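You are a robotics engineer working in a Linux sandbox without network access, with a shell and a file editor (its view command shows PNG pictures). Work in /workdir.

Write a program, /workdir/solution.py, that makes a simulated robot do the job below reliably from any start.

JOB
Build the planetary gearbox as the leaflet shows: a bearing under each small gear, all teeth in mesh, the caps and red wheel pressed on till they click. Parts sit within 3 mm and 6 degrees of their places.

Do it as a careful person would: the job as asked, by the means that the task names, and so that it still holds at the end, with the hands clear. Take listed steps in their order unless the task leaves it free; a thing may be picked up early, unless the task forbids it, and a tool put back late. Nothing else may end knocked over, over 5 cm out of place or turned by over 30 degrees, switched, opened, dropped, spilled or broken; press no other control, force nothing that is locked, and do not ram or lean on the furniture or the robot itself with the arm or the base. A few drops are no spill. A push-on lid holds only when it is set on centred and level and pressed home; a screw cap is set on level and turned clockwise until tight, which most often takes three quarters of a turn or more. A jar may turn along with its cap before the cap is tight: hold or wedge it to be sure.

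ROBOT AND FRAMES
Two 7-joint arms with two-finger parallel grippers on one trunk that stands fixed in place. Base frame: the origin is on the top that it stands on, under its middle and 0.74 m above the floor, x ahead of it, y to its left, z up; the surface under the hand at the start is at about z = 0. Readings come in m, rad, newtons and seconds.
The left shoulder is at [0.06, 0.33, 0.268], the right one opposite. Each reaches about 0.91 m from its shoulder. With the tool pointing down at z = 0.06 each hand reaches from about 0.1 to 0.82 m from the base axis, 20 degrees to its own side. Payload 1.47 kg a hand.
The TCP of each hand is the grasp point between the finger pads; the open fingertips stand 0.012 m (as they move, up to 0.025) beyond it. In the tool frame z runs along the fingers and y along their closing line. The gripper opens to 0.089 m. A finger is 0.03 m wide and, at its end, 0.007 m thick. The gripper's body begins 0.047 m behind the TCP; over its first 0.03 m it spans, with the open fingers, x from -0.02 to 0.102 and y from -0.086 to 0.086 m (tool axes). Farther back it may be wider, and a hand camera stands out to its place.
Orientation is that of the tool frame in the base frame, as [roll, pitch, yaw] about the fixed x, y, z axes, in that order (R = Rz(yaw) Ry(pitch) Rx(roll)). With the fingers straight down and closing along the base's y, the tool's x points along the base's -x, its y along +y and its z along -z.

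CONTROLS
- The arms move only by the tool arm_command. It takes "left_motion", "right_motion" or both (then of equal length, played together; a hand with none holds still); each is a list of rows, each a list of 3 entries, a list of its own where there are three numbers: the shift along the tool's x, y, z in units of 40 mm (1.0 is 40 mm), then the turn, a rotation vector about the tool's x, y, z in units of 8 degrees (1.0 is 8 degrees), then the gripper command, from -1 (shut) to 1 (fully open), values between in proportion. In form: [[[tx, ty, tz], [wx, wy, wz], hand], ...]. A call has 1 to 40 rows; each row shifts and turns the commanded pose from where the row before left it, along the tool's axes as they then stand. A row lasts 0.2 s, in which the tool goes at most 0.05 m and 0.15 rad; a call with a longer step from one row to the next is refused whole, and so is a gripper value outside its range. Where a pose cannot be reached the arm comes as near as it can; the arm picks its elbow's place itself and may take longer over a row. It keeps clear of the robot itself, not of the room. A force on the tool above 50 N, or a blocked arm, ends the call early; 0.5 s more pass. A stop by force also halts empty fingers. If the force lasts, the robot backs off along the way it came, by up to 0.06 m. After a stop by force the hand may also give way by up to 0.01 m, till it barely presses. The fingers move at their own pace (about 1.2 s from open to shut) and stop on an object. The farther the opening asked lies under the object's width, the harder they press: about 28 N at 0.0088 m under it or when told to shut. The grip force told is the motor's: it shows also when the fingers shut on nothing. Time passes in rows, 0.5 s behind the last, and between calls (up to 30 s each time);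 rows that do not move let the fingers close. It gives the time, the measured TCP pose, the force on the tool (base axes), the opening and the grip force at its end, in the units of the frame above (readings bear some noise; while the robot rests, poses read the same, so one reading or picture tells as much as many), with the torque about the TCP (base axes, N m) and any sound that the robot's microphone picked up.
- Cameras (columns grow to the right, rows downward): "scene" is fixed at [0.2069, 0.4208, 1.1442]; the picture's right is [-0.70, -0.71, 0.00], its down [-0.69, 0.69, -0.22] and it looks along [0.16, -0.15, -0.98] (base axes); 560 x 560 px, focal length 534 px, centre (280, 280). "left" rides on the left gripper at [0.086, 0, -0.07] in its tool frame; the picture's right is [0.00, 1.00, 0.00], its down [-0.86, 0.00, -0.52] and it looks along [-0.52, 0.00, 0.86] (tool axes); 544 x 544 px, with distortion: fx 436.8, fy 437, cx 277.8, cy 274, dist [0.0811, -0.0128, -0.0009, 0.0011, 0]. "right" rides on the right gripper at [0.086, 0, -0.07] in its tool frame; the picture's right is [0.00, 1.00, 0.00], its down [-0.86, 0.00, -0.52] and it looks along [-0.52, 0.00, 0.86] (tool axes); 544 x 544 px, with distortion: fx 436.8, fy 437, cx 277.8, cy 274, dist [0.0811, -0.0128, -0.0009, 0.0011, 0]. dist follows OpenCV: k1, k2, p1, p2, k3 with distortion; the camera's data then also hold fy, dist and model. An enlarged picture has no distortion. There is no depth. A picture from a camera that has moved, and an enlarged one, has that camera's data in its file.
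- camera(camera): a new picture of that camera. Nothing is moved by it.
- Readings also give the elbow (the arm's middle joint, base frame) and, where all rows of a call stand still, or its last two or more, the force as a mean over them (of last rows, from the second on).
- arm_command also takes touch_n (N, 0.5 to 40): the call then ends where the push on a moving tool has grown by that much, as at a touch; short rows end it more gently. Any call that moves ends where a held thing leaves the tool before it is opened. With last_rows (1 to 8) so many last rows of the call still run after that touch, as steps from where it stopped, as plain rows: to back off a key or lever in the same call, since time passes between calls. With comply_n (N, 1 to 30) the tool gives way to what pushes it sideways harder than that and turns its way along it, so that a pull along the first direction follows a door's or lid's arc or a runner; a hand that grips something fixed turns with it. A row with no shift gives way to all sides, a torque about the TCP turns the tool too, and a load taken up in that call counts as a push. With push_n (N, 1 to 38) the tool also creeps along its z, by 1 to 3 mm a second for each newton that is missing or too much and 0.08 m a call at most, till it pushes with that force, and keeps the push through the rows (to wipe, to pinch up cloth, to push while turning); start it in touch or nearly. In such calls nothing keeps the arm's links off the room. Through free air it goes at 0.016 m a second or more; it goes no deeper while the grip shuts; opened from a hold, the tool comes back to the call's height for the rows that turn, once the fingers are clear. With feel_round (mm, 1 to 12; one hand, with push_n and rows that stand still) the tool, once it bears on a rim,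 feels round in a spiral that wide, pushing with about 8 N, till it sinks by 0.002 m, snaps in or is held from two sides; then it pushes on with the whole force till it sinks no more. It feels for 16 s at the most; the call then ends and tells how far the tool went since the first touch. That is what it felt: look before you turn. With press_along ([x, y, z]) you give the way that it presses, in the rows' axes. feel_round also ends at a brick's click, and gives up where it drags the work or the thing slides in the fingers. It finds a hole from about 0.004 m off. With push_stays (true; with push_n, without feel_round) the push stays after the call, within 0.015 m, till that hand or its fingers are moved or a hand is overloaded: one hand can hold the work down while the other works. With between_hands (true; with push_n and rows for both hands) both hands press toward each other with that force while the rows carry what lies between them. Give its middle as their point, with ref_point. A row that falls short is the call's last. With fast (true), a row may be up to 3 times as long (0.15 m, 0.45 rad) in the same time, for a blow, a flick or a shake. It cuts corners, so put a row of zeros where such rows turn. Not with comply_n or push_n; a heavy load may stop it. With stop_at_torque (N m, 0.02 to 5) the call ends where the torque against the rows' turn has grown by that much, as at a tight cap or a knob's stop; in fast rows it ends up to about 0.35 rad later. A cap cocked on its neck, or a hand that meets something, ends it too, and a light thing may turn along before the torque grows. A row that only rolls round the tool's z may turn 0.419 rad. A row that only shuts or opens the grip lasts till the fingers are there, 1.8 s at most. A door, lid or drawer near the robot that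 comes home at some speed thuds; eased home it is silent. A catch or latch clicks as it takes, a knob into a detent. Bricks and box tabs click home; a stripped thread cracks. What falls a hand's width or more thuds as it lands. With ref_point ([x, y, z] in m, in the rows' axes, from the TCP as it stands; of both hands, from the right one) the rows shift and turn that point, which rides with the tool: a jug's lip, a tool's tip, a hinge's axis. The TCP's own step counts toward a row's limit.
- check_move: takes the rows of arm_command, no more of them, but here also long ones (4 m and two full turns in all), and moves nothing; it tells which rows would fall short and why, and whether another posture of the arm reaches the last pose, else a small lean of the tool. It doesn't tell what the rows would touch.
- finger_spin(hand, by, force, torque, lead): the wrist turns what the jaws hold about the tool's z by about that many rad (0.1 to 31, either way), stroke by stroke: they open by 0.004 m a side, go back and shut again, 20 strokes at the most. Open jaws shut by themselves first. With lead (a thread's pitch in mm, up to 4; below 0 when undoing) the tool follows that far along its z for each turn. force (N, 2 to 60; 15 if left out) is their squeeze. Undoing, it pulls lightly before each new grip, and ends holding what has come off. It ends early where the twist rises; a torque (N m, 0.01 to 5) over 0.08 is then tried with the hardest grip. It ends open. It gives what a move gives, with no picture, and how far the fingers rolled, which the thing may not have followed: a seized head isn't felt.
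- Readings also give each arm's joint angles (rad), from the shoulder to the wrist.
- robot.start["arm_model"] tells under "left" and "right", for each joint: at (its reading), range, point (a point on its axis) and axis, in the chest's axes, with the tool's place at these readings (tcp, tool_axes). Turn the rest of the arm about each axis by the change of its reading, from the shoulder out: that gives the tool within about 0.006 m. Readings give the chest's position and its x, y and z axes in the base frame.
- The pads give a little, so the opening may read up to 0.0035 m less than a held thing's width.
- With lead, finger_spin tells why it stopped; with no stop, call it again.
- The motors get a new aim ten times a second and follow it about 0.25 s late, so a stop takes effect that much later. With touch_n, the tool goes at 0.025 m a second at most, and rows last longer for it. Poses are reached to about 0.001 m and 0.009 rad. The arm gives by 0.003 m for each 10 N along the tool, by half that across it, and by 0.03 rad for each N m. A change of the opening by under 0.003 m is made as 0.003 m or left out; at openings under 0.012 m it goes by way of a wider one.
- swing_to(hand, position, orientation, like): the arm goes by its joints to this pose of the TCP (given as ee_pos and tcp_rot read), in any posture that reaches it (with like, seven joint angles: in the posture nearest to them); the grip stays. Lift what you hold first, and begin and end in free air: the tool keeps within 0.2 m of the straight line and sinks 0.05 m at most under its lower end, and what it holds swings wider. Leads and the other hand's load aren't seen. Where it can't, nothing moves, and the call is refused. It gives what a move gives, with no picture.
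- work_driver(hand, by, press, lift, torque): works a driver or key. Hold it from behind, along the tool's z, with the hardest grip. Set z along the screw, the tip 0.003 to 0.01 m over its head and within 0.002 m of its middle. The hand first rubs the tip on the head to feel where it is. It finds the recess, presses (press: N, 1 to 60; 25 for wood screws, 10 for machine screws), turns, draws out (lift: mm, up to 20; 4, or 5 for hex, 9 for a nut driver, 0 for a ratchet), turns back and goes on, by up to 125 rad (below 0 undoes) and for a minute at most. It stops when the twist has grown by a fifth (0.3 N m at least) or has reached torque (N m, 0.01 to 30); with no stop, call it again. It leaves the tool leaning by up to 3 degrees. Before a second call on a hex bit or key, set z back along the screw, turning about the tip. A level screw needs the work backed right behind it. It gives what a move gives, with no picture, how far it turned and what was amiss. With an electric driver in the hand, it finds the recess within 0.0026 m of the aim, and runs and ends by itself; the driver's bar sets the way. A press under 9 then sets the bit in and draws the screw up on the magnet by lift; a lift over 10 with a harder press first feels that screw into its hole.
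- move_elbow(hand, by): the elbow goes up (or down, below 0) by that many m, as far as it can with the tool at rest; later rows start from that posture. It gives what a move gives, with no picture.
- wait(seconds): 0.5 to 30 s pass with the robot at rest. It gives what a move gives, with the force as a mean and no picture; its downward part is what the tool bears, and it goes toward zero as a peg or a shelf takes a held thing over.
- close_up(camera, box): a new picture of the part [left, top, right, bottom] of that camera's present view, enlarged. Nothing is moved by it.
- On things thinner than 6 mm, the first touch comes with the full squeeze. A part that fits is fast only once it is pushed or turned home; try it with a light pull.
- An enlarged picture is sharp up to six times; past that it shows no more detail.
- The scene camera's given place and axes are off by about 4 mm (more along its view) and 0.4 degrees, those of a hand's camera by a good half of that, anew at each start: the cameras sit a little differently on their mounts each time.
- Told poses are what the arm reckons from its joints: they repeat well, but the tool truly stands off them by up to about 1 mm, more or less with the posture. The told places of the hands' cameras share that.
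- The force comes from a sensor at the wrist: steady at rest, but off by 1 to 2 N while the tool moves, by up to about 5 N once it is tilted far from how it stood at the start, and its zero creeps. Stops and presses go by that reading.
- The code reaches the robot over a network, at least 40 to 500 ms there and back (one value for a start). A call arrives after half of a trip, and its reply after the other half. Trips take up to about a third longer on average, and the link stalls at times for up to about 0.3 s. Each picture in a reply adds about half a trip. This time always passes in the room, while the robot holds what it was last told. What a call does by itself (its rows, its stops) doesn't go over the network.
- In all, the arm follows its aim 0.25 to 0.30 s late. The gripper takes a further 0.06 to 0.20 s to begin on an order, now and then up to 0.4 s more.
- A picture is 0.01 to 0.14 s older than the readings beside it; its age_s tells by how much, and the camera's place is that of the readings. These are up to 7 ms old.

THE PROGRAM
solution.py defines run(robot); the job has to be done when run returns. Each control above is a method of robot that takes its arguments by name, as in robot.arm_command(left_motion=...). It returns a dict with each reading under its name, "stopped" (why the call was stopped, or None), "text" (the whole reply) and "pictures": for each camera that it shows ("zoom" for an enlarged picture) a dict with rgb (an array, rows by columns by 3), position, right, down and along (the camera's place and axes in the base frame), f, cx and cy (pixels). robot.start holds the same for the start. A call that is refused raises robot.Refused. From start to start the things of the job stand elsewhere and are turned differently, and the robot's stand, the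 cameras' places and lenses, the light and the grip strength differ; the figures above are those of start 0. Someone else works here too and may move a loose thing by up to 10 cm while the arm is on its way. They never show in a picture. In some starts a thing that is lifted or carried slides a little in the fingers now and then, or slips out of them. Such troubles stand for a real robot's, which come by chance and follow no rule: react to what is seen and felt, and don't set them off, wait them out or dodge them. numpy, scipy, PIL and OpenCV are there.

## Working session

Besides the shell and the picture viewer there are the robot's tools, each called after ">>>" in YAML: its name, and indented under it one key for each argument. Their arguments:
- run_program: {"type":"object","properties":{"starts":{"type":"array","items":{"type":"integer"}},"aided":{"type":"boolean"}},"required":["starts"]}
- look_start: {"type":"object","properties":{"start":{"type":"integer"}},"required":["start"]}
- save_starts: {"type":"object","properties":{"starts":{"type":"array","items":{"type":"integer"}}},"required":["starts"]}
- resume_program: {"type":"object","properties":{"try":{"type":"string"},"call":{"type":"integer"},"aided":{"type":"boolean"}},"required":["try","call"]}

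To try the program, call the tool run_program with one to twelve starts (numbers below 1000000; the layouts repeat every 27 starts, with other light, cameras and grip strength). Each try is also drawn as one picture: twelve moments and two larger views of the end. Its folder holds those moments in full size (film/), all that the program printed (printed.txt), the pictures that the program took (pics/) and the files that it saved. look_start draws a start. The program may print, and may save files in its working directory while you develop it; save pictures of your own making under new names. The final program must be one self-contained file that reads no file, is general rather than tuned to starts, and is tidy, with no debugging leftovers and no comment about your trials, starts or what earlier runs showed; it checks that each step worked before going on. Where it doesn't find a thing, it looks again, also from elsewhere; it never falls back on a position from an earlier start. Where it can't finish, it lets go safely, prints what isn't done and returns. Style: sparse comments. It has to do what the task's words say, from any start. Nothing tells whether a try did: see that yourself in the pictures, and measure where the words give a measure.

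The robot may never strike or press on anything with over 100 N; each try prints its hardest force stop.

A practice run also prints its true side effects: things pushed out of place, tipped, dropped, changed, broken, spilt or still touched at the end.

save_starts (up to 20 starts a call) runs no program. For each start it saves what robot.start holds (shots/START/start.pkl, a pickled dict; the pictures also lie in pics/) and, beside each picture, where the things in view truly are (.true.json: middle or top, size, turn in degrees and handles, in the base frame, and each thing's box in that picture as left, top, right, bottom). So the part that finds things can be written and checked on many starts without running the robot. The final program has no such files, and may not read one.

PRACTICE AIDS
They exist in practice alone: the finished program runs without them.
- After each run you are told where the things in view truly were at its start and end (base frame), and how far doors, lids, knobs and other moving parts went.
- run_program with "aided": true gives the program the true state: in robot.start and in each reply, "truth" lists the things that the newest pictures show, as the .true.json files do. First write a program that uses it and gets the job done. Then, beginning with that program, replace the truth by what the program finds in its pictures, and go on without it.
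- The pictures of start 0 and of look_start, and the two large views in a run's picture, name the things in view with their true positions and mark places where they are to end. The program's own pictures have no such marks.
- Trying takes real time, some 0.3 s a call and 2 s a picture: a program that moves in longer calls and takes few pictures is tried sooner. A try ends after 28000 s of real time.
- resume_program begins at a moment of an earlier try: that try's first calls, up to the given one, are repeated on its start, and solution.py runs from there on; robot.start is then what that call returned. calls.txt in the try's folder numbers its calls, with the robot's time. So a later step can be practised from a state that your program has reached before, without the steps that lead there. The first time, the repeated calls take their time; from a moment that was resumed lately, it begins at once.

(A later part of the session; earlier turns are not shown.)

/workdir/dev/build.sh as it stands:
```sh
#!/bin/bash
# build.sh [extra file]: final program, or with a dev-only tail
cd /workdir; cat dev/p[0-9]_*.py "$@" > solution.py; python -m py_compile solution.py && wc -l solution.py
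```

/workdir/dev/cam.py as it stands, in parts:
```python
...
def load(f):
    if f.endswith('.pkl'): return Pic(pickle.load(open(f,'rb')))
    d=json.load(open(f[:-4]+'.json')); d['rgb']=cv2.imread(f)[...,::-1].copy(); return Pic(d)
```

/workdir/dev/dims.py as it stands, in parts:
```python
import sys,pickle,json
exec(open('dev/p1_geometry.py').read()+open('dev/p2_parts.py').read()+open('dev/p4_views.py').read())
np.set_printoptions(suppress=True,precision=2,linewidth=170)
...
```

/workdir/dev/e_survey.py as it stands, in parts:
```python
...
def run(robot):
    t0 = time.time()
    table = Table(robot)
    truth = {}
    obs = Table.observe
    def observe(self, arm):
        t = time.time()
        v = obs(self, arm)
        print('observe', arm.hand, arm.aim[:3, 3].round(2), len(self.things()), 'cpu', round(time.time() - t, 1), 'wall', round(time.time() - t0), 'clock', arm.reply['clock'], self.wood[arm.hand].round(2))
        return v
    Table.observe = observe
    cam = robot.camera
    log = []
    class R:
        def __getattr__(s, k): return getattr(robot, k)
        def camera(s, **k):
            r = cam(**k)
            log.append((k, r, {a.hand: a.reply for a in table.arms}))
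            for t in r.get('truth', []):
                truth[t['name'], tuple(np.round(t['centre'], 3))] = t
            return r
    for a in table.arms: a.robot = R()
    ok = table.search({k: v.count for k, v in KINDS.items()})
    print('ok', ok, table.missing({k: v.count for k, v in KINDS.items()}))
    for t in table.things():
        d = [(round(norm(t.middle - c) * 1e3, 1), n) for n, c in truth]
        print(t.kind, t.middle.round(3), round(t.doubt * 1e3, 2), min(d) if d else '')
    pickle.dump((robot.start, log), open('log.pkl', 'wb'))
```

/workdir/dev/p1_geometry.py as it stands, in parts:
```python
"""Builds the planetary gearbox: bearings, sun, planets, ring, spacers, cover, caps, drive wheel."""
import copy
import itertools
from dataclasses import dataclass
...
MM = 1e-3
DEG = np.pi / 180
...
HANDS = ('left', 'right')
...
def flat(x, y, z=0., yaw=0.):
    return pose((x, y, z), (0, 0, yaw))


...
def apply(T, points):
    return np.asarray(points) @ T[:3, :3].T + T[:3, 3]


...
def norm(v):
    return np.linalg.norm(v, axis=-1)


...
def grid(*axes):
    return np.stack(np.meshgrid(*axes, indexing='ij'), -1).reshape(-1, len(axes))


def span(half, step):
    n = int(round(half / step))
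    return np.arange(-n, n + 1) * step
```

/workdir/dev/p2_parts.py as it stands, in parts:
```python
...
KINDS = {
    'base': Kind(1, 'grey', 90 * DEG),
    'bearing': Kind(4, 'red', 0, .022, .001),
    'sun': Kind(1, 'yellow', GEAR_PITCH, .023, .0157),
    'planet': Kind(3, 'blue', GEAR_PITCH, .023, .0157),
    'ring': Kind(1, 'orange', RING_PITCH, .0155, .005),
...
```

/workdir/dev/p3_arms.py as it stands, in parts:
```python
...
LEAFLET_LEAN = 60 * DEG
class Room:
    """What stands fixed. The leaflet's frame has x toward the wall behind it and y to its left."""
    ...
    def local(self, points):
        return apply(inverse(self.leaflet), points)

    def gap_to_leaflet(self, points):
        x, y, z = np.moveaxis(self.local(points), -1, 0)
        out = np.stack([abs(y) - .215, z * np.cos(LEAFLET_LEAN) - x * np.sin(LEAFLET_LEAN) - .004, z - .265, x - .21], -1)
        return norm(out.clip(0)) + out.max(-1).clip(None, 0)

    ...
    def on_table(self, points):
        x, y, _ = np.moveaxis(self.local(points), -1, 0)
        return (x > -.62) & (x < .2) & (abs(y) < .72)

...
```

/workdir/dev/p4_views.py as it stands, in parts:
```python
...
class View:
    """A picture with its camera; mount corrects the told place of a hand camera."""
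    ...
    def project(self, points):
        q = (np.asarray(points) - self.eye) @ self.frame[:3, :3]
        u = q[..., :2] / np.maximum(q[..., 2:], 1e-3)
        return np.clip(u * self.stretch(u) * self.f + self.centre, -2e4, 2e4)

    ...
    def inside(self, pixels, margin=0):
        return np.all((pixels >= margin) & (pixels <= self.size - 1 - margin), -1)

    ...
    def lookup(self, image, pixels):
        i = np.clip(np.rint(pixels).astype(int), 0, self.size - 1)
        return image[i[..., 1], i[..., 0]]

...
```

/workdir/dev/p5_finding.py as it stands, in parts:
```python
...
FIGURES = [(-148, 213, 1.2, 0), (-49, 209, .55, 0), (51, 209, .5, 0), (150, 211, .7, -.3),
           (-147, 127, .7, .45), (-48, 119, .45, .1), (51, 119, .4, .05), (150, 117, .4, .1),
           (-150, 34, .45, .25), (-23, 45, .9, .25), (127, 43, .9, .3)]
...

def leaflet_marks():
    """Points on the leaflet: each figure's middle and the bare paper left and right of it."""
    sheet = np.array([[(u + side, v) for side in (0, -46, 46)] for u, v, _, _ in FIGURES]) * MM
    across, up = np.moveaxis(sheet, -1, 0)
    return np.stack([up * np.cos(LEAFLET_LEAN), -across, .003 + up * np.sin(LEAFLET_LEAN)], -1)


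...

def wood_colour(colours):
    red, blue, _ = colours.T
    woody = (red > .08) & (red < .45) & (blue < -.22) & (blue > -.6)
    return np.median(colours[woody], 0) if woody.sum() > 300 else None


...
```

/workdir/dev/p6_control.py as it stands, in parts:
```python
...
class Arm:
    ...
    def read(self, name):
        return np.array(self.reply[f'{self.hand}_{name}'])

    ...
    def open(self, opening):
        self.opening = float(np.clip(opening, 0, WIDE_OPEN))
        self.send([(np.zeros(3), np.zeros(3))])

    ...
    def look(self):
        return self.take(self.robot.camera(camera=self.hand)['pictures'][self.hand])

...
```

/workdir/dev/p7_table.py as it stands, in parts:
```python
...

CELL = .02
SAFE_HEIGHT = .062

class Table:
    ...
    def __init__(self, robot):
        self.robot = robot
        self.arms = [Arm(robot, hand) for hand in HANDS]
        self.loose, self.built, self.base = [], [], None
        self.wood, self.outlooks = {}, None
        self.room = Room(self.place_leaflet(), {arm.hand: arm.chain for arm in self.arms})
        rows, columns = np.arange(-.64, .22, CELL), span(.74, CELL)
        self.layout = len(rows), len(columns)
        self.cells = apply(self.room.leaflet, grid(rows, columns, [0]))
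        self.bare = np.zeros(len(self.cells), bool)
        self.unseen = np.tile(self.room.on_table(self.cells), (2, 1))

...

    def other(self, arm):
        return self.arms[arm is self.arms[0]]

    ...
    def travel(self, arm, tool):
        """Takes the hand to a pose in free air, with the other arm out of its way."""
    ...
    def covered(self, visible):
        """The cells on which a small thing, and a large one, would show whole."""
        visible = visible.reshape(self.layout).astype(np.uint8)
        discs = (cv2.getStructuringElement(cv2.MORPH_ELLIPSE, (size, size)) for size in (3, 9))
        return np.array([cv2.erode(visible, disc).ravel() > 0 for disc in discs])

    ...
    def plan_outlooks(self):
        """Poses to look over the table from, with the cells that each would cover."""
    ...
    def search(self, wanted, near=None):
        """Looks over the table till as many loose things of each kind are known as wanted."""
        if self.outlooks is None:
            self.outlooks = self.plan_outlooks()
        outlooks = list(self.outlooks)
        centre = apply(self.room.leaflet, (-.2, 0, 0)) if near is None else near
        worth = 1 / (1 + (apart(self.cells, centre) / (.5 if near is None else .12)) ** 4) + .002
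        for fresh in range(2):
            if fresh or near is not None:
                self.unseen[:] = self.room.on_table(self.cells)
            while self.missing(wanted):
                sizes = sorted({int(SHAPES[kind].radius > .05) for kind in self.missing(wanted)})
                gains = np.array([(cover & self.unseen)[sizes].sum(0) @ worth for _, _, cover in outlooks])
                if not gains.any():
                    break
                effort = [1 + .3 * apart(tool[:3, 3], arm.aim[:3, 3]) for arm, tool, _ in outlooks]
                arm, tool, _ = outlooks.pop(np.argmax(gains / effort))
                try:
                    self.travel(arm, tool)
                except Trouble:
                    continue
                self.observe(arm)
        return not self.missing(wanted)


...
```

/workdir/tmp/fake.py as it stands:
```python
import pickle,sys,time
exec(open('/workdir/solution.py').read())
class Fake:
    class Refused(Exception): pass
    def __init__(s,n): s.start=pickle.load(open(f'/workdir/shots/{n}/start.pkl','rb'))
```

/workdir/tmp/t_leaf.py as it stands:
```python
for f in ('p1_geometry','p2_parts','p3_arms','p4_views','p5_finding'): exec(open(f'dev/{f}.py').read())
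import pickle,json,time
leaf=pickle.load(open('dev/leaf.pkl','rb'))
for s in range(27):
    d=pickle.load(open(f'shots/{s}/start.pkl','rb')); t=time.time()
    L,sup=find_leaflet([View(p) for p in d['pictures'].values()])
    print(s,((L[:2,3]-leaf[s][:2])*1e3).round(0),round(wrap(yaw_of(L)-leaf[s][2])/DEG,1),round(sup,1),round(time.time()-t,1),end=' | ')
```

View /workdir/tmp/a.png

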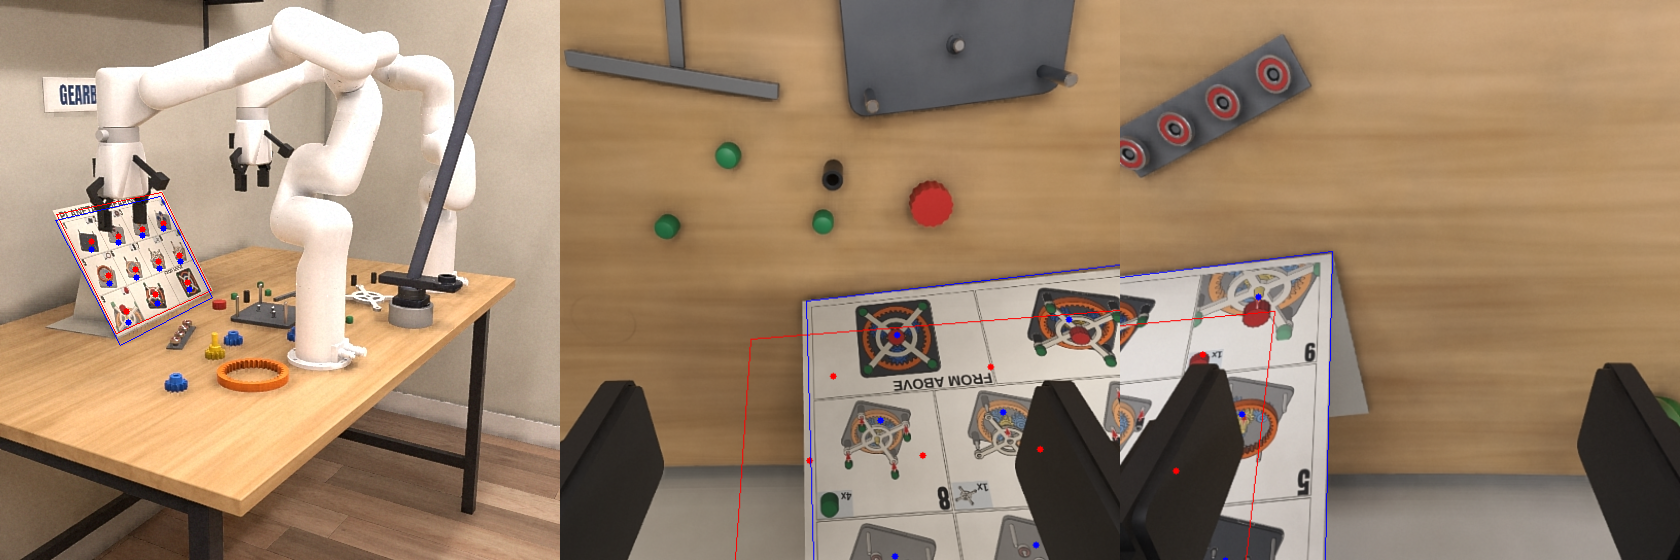

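```bash
cd /workdir; python - <<'EOF'
s=open('dev/p5_finding.py').read()
old=s[s.index("def leaflet_marks():"):s.index("def wood_colour(")]
new='''def on_leaflet(sheet):
    across, up = np.moveaxis(np.array(sheet) * MM, -1, 0)
    return np.stack([up * np.cos(LEAFLET_LEAN), -across, .002 + up * np.sin(LEAFLET_LEAN)], -1)


def find_leaflet(views):
    """The leaflet's pose, and how well its figures and its lower outline bear that out."""
    marks = on_leaflet([[(u + side, v) for side in (0, -46, 46)] for u, v, _, _ in FIGURES])
    looks = np.array(FIGURES)[:, 2:]
    layers = []
    for view in views:
        scale = view.f / norm(view.eye - (.5, 0, .1))
        layers.append([np.log(cv2.GaussianBlur(view.rgb.astype(np.float32), (0, 0), r * scale) + 6) for r in (.009, .002)])

    def score(places, yaw, inset):
        outline = [[(u, inset), (u, -inset)] for u in (-195, -95, -75, 50, 70, 175, 195)]
        outline += [[(side * (210 - inset), v), (side * (210 + inset), v)] for side in (-1, 1) for v in (15, 45)]
        shift = np.c_[places, np.zeros(len(places))][:, None, None]
        figures, borders = (apply(flat(0, 0, 0, yaw), points) + shift for points in (marks, on_leaflet(outline)))
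        inked, edged = 0, 0
        for view, (soft, sharp) in zip(views, layers):
            pixels = view.project(figures)
            figure, paper = view.lookup(soft, pixels[:, :, 0]), view.lookup(sharp, pixels[:, :, 1:])
            ink = paper.mean(2) - figure
            dark, red = ink[..., 1], ink[..., 1] - ink[..., 0]
            misfit = ((np.log(dark.clip(.02) / looks[:, 0]) / .5) ** 2 + ((red - looks[:, 1]) / .17) ** 2
                      + ((paper[:, :, 0, 1] - paper[:, :, 1, 1]) / .25) ** 2
                      + ((paper[..., 0] - paper[..., 2]).max(2) - .35).clip(0) ** 2 / .1 ** 2)
            inked += np.exp(-.5 * misfit) * view.inside(pixels).all(-1)
            pixels = view.project(borders)
            paper, wood = np.moveaxis(view.lookup(sharp, pixels), 2, 0)
            paler = paper - wood
            misfit = ((paler[..., 2] - paler[..., 0] - .42) / .15) ** 2 + (paler[..., 1] / .2).clip(None, 0) ** 2
            edged += np.exp(-.5 * misfit) * view.inside(pixels).all(-1)
        return np.sqrt(inked).sum(1) + .4 * edged.sum(1)

    def best(xs, ys, turns, inset):
        places = grid(xs, ys)
        scores = np.array([score(places, yaw, inset) for yaw in turns])
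        i, j = np.unravel_index(scores.argmax(), scores.shape)
        return scores[i, j], *places[j], turns[i]

    rough = sorted((best(np.arange(.2, .8, .0125), span(.5, .0125), [yaw], 10) for yaw in span(120, 4) * DEG), reverse=True)
    support, x, y, yaw = max(best(x + span(.021, .003), y + span(.021, .003), yaw + span(4, 1) * DEG, 5)
                             for _, x, y, yaw in rough[:6])
    return flat(x, y, 0, yaw), support


'''
open('dev/p5_finding.py','w').write(s.replace(old,new))
EOF
python tmp/t_leaf.py; dev/build.sh dev/e_survey.py; python dev/replay.py 008_start0 1 2 3 4
```

```text
0 [-1. -1.] 1.0 16.8 5.3 | 1 [  2. -12.] 0.0 14.5 5.0 | 2 [6. 1.] 0.0 16.0 5.0 | 3 [ 45. -43.] -4.0 11.6 5.1 | 4 [2. 4.] 0.0 15.0 5.2 | 5 [-1. -7.] -1.0 14.5 5.4 | 6 [ 0. -0.] -2.0 11.7 5.1 | 7 [-7. -0.] 1.0 9.9 5.6 | 8 [-0. -1.] -1.0 16.6 5.6 | 9 [-7.  8.] 0.0 17.6 5.4 | 10 [4. 7.] 0.0 10.4 5.0 | 11 [ -4. -14.] -1.0 14.0 5.4 | 12 [-0.  4.] 0.0 13.6 5.1 | 13 [ 1. -2.] -1.0 16.6 5.3 | 14 [-3. -4.] 0.0 12.6 5.1 | 15 [ 2. -3.] -1.0 12.5 5.1 | 16 [-2. -1.] 1.0 20.1 5.3 | 17 [5. 2.] -2.0 15.2 5.4 | 18 [4. 0.] -4.0 14.3 5.2 | 19 [10.  7.] 1.0 16.5 5.5 | 20 [-1. -2.] 1.0 15.3 5.2 | 21 [2. 3.] -1.0 17.9 5.8 | 22 [-3.  4.] -1.0 19.1 5.7 | 23 [-2.  1.] 0.0 12.4 6.1 | 24 [3. 4.] 0.0 18.1 5.7 | 25 [3. 1.] -1.0 13.3 5.8 | 26 [9. 6.] 1.0 15.9 5.7 | 1156 solution.py
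[0.519 0.059] -0.8203047484373347
(array([[ 0.68199836,  0.7313537 ,  0.        ,  0.5125    ],
       [-0.7313537 ,  0.68199836, -0.        ,  0.056     ],
       [-0.        ,  0.        ,  1.        ,  0.        ],
       [ 0.        ,  0.        ,  0.        ,  1.        ]]), np.float64(22.274865951258978))
```

View /workdir/tmp/a.png

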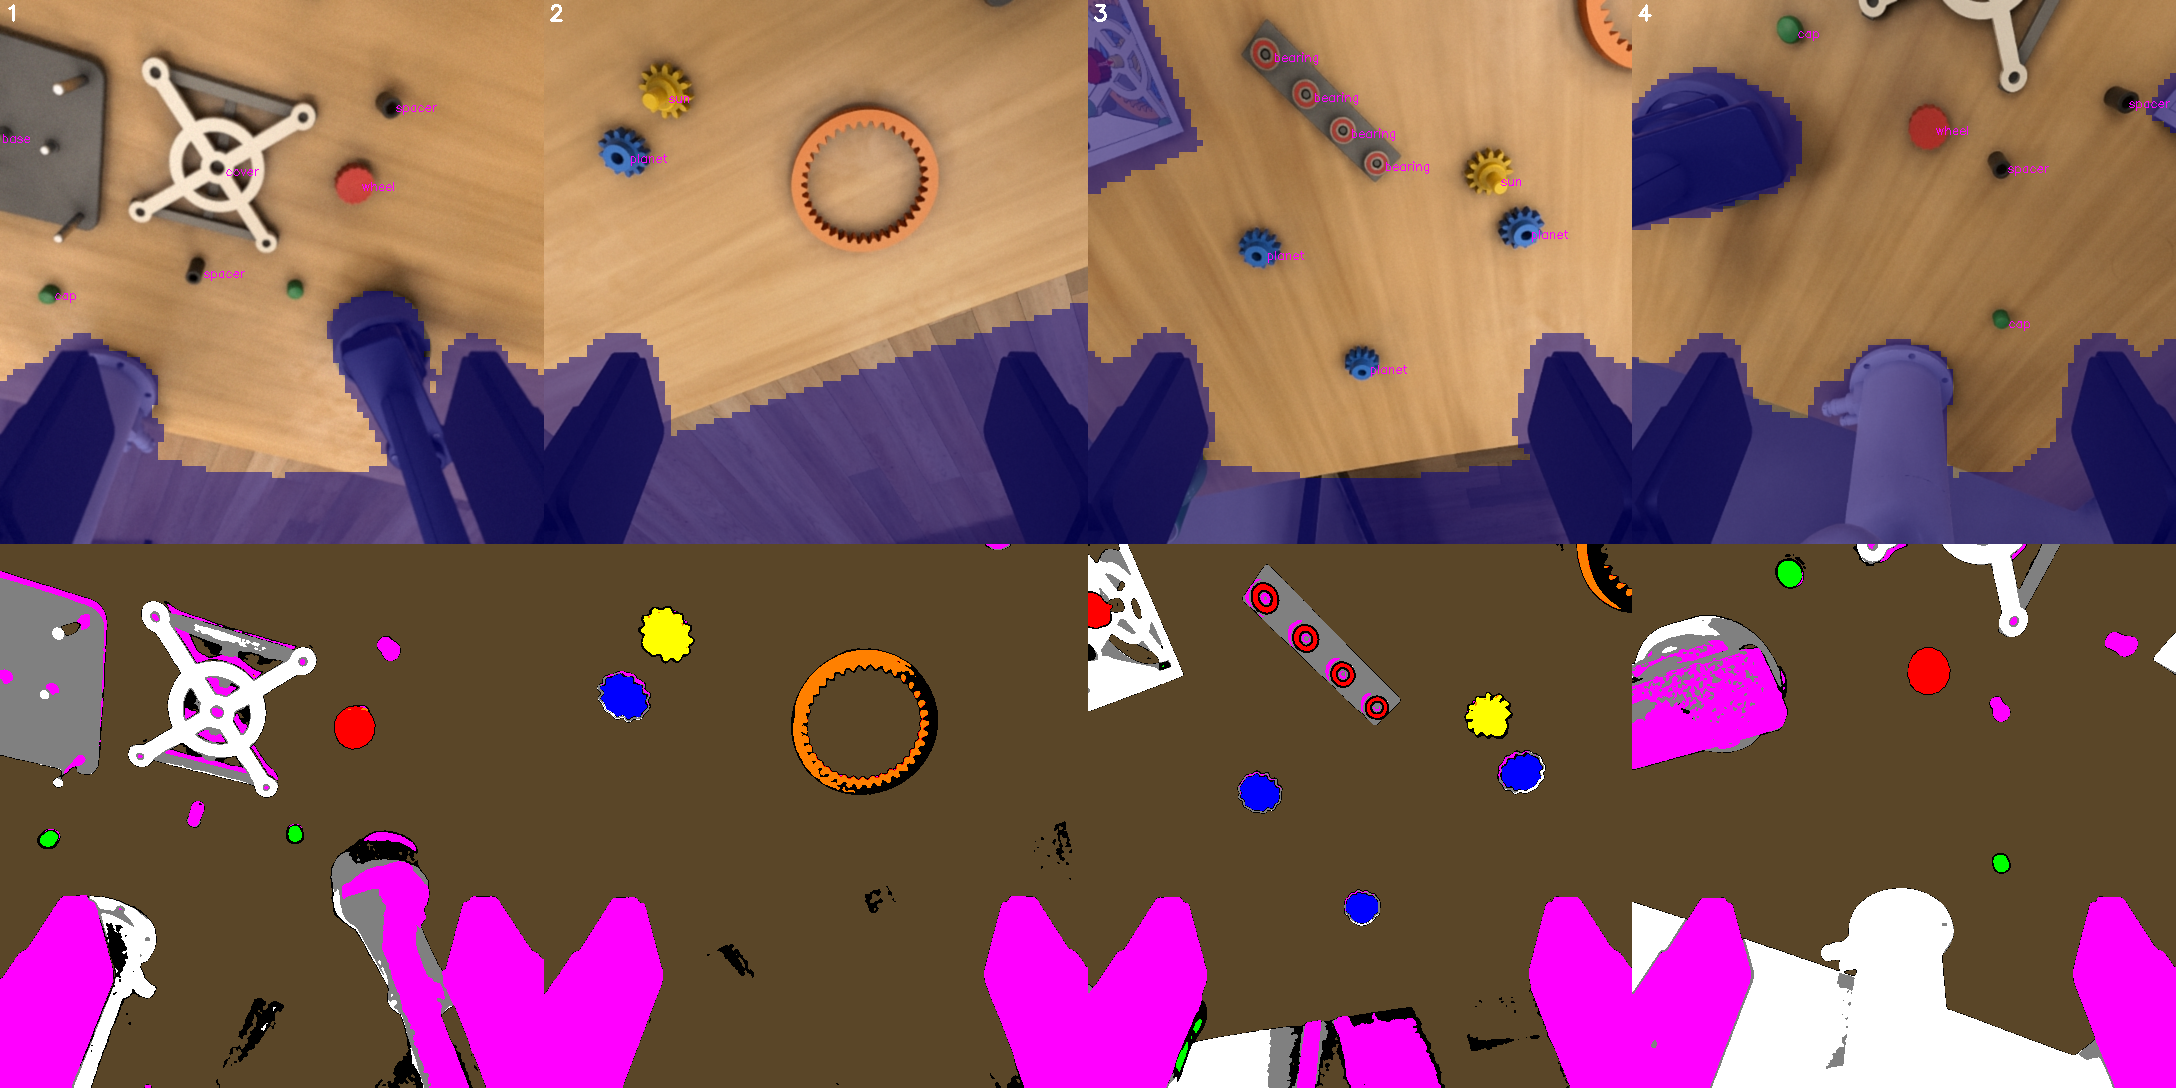

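```bash
cd /workdir; cat > tmp/t_leaf3.py <<'EOF'
exec(open('tmp/fake.py').read())
leaf=pickle.load(open('dev/leaf.pkl','rb'))
np.set_printoptions(linewidth=200,precision=2,suppress=True)
s=int(sys.argv[1]); d=Fake(s).start
views=[View(p) for p in d['pictures'].values()]
T=flat(leaf[s][0],leaf[s][1],0,leaf[s][2])
marks = on_leaflet([[(u + side, v) for side in (0, -46, 46)] for u, v, _, _ in FIGURES])
for inset in (10,):
  for view in views:
    scale = view.f / norm(view.eye - (.5, 0, .1))
    soft,sharp=[np.log(cv2.GaussianBlur(view.rgb.astype(np.float32), (0, 0), r * scale) + 6) for r in (.009, .002)]
    pixels=view.project(apply(T,marks))
    figure, paper = view.lookup(soft, pixels[:, 0]), view.lookup(sharp, pixels[:, 1:])
    ink=paper.mean(1)-figure
    print('in',view.inside(pixels).all(-1)*1); print('dark',ink[:,1]); print('red',ink[:,1]-ink[:,0]); print('lr',paper[:,0,1]-paper[:,1,1]); print('warm',(paper[...,0]-paper[...,2]).max(1))
    outline = [[(u, inset), (u, -inset)] for u in (-195, -95, -75, 50, 70, 175, 195)]
    outline += [[(side * (210 - inset), v), (side * (210 + inset), v)] for side in (-1, 1) for v in (15, 45)]
    pixels=view.project(apply(T,on_leaflet(outline))); p,w=np.moveaxis(view.lookup(sharp,pixels),1,0); pal=p-w
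    print('in',view.inside(pixels).all(-1)*1); print('pale',pal[:,2]-pal[:,0]); print(pal[:,1]); print()
EOF
python tmp/t_leaf3.py 3
```

```text
in [1 1 1 1 1 1 1 1 1 1 1]
dark [ 0.51  0.21  0.19  0.22  0.41  0.16  0.18  0.18 -0.18  0.78  0.31]
red [-0.01 -0.01  0.    0.01  0.07  0.03  0.03  0.02 -0.05  0.22  0.1 ]
lr [-0.12  0.01  0.07  0.08 -0.06 -0.07  0.07  0.12 -0.03  0.02  0.69]
warm [0.19 0.18 0.18 0.19 0.17 0.13 0.18 0.2  0.53 0.17 0.31]
in [1 1 1 1 1 1 1 1 1 1 1]
pale [0.01 0.06 0.04 0.05 0.08 0.07 0.35 0.12 0.03 0.1  0.07]
[-0.23 -0.16 -0.17 -0.13 -0.13 -0.21  0.21  0.08  0.65  0.    0.06]

in [0 0 1 0 0 0 1 1 0 0 1]
dark [-0.02 -0.02 -0.08  0.42 -0.18 -0.75 -0.4   0.38  0.13  0.25  0.78]
red [-0.01 -0.01 -0.01 -0.01 -0.19 -0.1   0.03  0.06  0.01  0.28  0.2 ]
lr [ 0.01  0.02 -1.51 -0.06 -0.3   0.83 -1.65  0.04  0.36 -0.8   0.11]
warm [0.22 0.22 0.22 0.14 0.63 0.43 0.19 0.13 0.12 0.11 0.15]
in [0 0 1 1 1 1 1 0 0 1 1]
pale [0.   0.49 0.51 0.45 0.45 0.47 0.48 0.08 0.01 0.44 0.46]
[-0.13  0.4   0.43  0.27  0.37  0.42  0.45 -0.03 -0.16  0.58  0.56]

in [0 0 0 0 1 0 0 0 1 0 0]
dark [-0.08  0.13  0.03  0.03 -0.1  -0.54 -0.05  0.13  0.16  0.04 -0.15]
red [-0.04 -0.03 -0.02 -0.02  0.22  0.14  0.1  -0.09  0.18  0.03 -0.21]
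lr [ 2.23  0.19  0.    0.    1.59 -1.03 -0.1  -0.39  0.56  1.17 -0.82]
warm [0.07 0.15 0.07 0.07 0.16 0.17 0.39 0.53 0.06 0.4  1.08]
in [1 1 1 0 0 0 0 1 1 0 0]
pale [ 0.54  0.46  0.49  0.01 -0.55  0.58  0.7   0.52  0.3  -0.05 -0.  ]
[ 0.08  0.45  0.49 -1.03 -1.02 -0.43  0.15  0.36  0.7   0.08  0.  ]
```

```bash
cd /workdir; python - <<'EOF'
s=open('dev/p5_finding.py').read()
s=s.replace('''def find_leaflet(views):
    """The leaflet's pose, and how well its figures and its lower outline bear that out."""''','''def find_leaflet(views):
    """The leaflet's pose, and how well each view bears it out. The first view's camera is the least exact."""''')
s=s.replace('''        inked, edged = 0, 0
''','''        support = []
''').replace('''            inked += np.exp''','''            inked = np.exp''').replace('''            edged += np.exp(-.5 * misfit) * view.inside(pixels).all(-1)
        return np.sqrt(inked).sum(1) + .4 * edged.sum(1)
''','''            edged = np.exp(-.5 * misfit) * view.inside(pixels).all(-1)
            support.append(np.sqrt(inked).sum(1) + .5 * edged.sum(1))
        return np.transpose(support)
''')
old=s[s.index("    def best(xs, ys, turns, inset):"):s.index("def wood_colour(")]
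new='''    def best(xs, ys, turns, inset, trust):
        places = grid(xs, ys)
        support = np.array([score(places, yaw, inset) for yaw in turns])
        scores = support.sum(-1) - (1 - trust) * support[..., 0]
        i, j = np.unravel_index(scores.argmax(), scores.shape)
        return scores[i, j], *places[j], turns[i], tuple(support[i, j])

    rough = sorted(best(np.arange(.2, .8, .0125), span(.5, .0125), [yaw], 10, 1) for yaw in span(120, 4) * DEG)
    _, x, y, yaw, _ = max(best(x + span(.02, .004), y + span(.02, .004), yaw + span(4, 2) * DEG, 8, 1)
                          for _, x, y, yaw, _ in rough[-6:])
    _, x, y, yaw, support = best(x + span(.08, .004), y + span(.08, .004), yaw + span(7, 1) * DEG, 5, .35)
    return flat(x, y, 0, yaw), np.array(support)


'''
open('dev/p5_finding.py','w').write(s.replace(old,new))
s=open('tmp/t_leaf.py').read().replace("round(sup,1)","sup.round(1)")
open('tmp/t_leaf.py','w').write(s)
EOF
python tmp/t_leaf.py; python -c "
import pickle
for s in (0,3,8): print(list(pickle.load(open(f'shots/{s}/start.pkl','rb'))['pictures']))"
```

```text
0 [-3. -2.] 1.0 [10.4 10.8  0. ] 5.8 | 1 [ 3. -3.] -1.0 [6.3 7.8 1.9] 5.6 | 2 [8. 1.] -1.0 [8.  5.5 5.8] 5.8 | 3 [ 1. -6.] -1.0 [5.2 5.6 1.7] 5.4 | 4 [4. 3.] 0.0 [11.3  7.4  0. ] 5.6 | 5 [ 1. -4.] 0.0 [10.   4.6  2.8] 5.8 | 6 [2. 2.] 0.0 [9.1 1.5 1.2] 5.7 | 7 [-8. -0.] 1.0 [2.3 8.  0.8] 6.2 | 8 [ 2. -2.] -1.0 [10.5  9.1  0. ] 6.4 | 9 [-7.  9.] 0.0 [12.3  1.   9.2] 6.1 | 10 [2. 1.] -1.0 [5.7 3.3 2.8] 6.1 | 11 [ -1. -14.] -1.0 [10.2  7.3  0.5] 6.1 | 12 [-2.  3.] 1.0 [10.8  4.5  2.4] 6.2 | 13 [-2. -4.] 0.0 [10.8  0.8  9.6] 6.2 | 14 [-2. -1.] 0.0 [5.9 9.2 0.4] 6.2 | 15 [ 1. -2.] -1.0 [8.5 0.  7.3] 6.2 | 16 [-4. -2.] 2.0 [10.8  3.3 12.2] 6.8 | 17 [10.  1.] 0.0 [7.8 8.3 1. ] 6.3 | 18 [6. 1.]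 -3.0 [6.9 7.  3.6] 6.2 | 19 [9. 6.] 0.0 [8.5 3.7 7.7] 6.1 | 20 [-3.  2.] 1.0 [9.9 1.  7.7] 5.7 | 21 [1. 0.] 0.0 [12.2 10.   0. ] 6.1 | 22 [-2.  4.] -1.0 [10.5  9.   5.9] 6.2 | 23 [1. 2.] 0.0 [10.2  4.3  0. ] 6.0 | 24 [6. 4.] -1.0 [11.3 12.3  0. ] 6.0 | 25 [-1.  1.] -1.0 [8.6 5.7 0. ] 6.1 | 26 [ 5. -0.] 0.0 [8.8 9.6 0.9] 6.1 | ['scene', 'right', 'left']
['scene', 'right', 'left']
['scene', 'right', 'left']
```

```bash
cd /workdir; python - <<'EOF'
s=open('dev/p7_table.py').read()
old=s[s.index("        self.wood, self.outlooks = {}, None"):s.index("    def other(self, arm):")]
new='''        self.wood = {}
        views = [View(robot.start['pictures'][name]) for name in ('scene', *HANDS)]
        support = self.lay_out(views)
        for attempt in range(4):
            if support[1:].sum() > 4:
                break
            foot = (self.room.gap_to_leaflet(self.cells) < .06) & (self.room.local(self.cells)[:, 0] < 0)
            arm, tool, _ = sorted(self.outlooks, key=lambda o: -(o[2][0] & foot).sum())[3 * attempt]
            with contextlib.suppress(Trouble):
                self.travel(arm, tool)
            views.append(arm.look())
            support = self.lay_out(views)

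    def lay_out(self, views):
        """The leaflet leans before the wall, so it tells where the table and the wall are."""
        leaflet, support = find_leaflet(views)
        self.room = Room(leaflet, {arm.hand: arm.chain for arm in self.arms})
        self.cells = apply(leaflet, grid(*CELLS, [0]))
        self.bare = np.zeros(len(self.cells), bool)
        self.unseen = np.tile(self.room.on_table(self.cells), (2, 1))
        self.outlooks = self.plan_outlooks()
        return support

'''
s=s.replace(old,new).replace("CELL = .02\n","CELLS = np.arange(-.64, .22, .02), span(.74, .02)\n").replace("visible.reshape(self.layout)","visible.reshape(len(CELLS[0]), -1)")
s=s.replace('''        if self.outlooks is None:
            self.outlooks = self.plan_outlooks()
''','')
open('dev/p7_table.py','w').write(s)
s=open('dev/p1_geometry.py').read()
s=s.replace("import copy\n","import contextlib\nimport copy\n")
open('dev/p1_geometry.py','w').write(s)
s=open('dev/e_survey.py').read()
s=s.replace("        print('observe'","        if len(log) > 11: raise StopIteration\n        0 and print('observe'").replace("    ok = table.search({k: v.count for k, v in KINDS.items()})\n    print('ok', ok,","    try: ok = table.search({k: v.count for k, v in KINDS.items()})\n    except StopIteration: ok = False\n    print('ok', ok, len(log),")
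s=s.replace("        print(t.kind,","        0 and print(t.kind,")
open('dev/e_survey.py','w').write(s)
EOF
dev/build.sh dev/e_survey.py
```

```text
1164 solution.py
```

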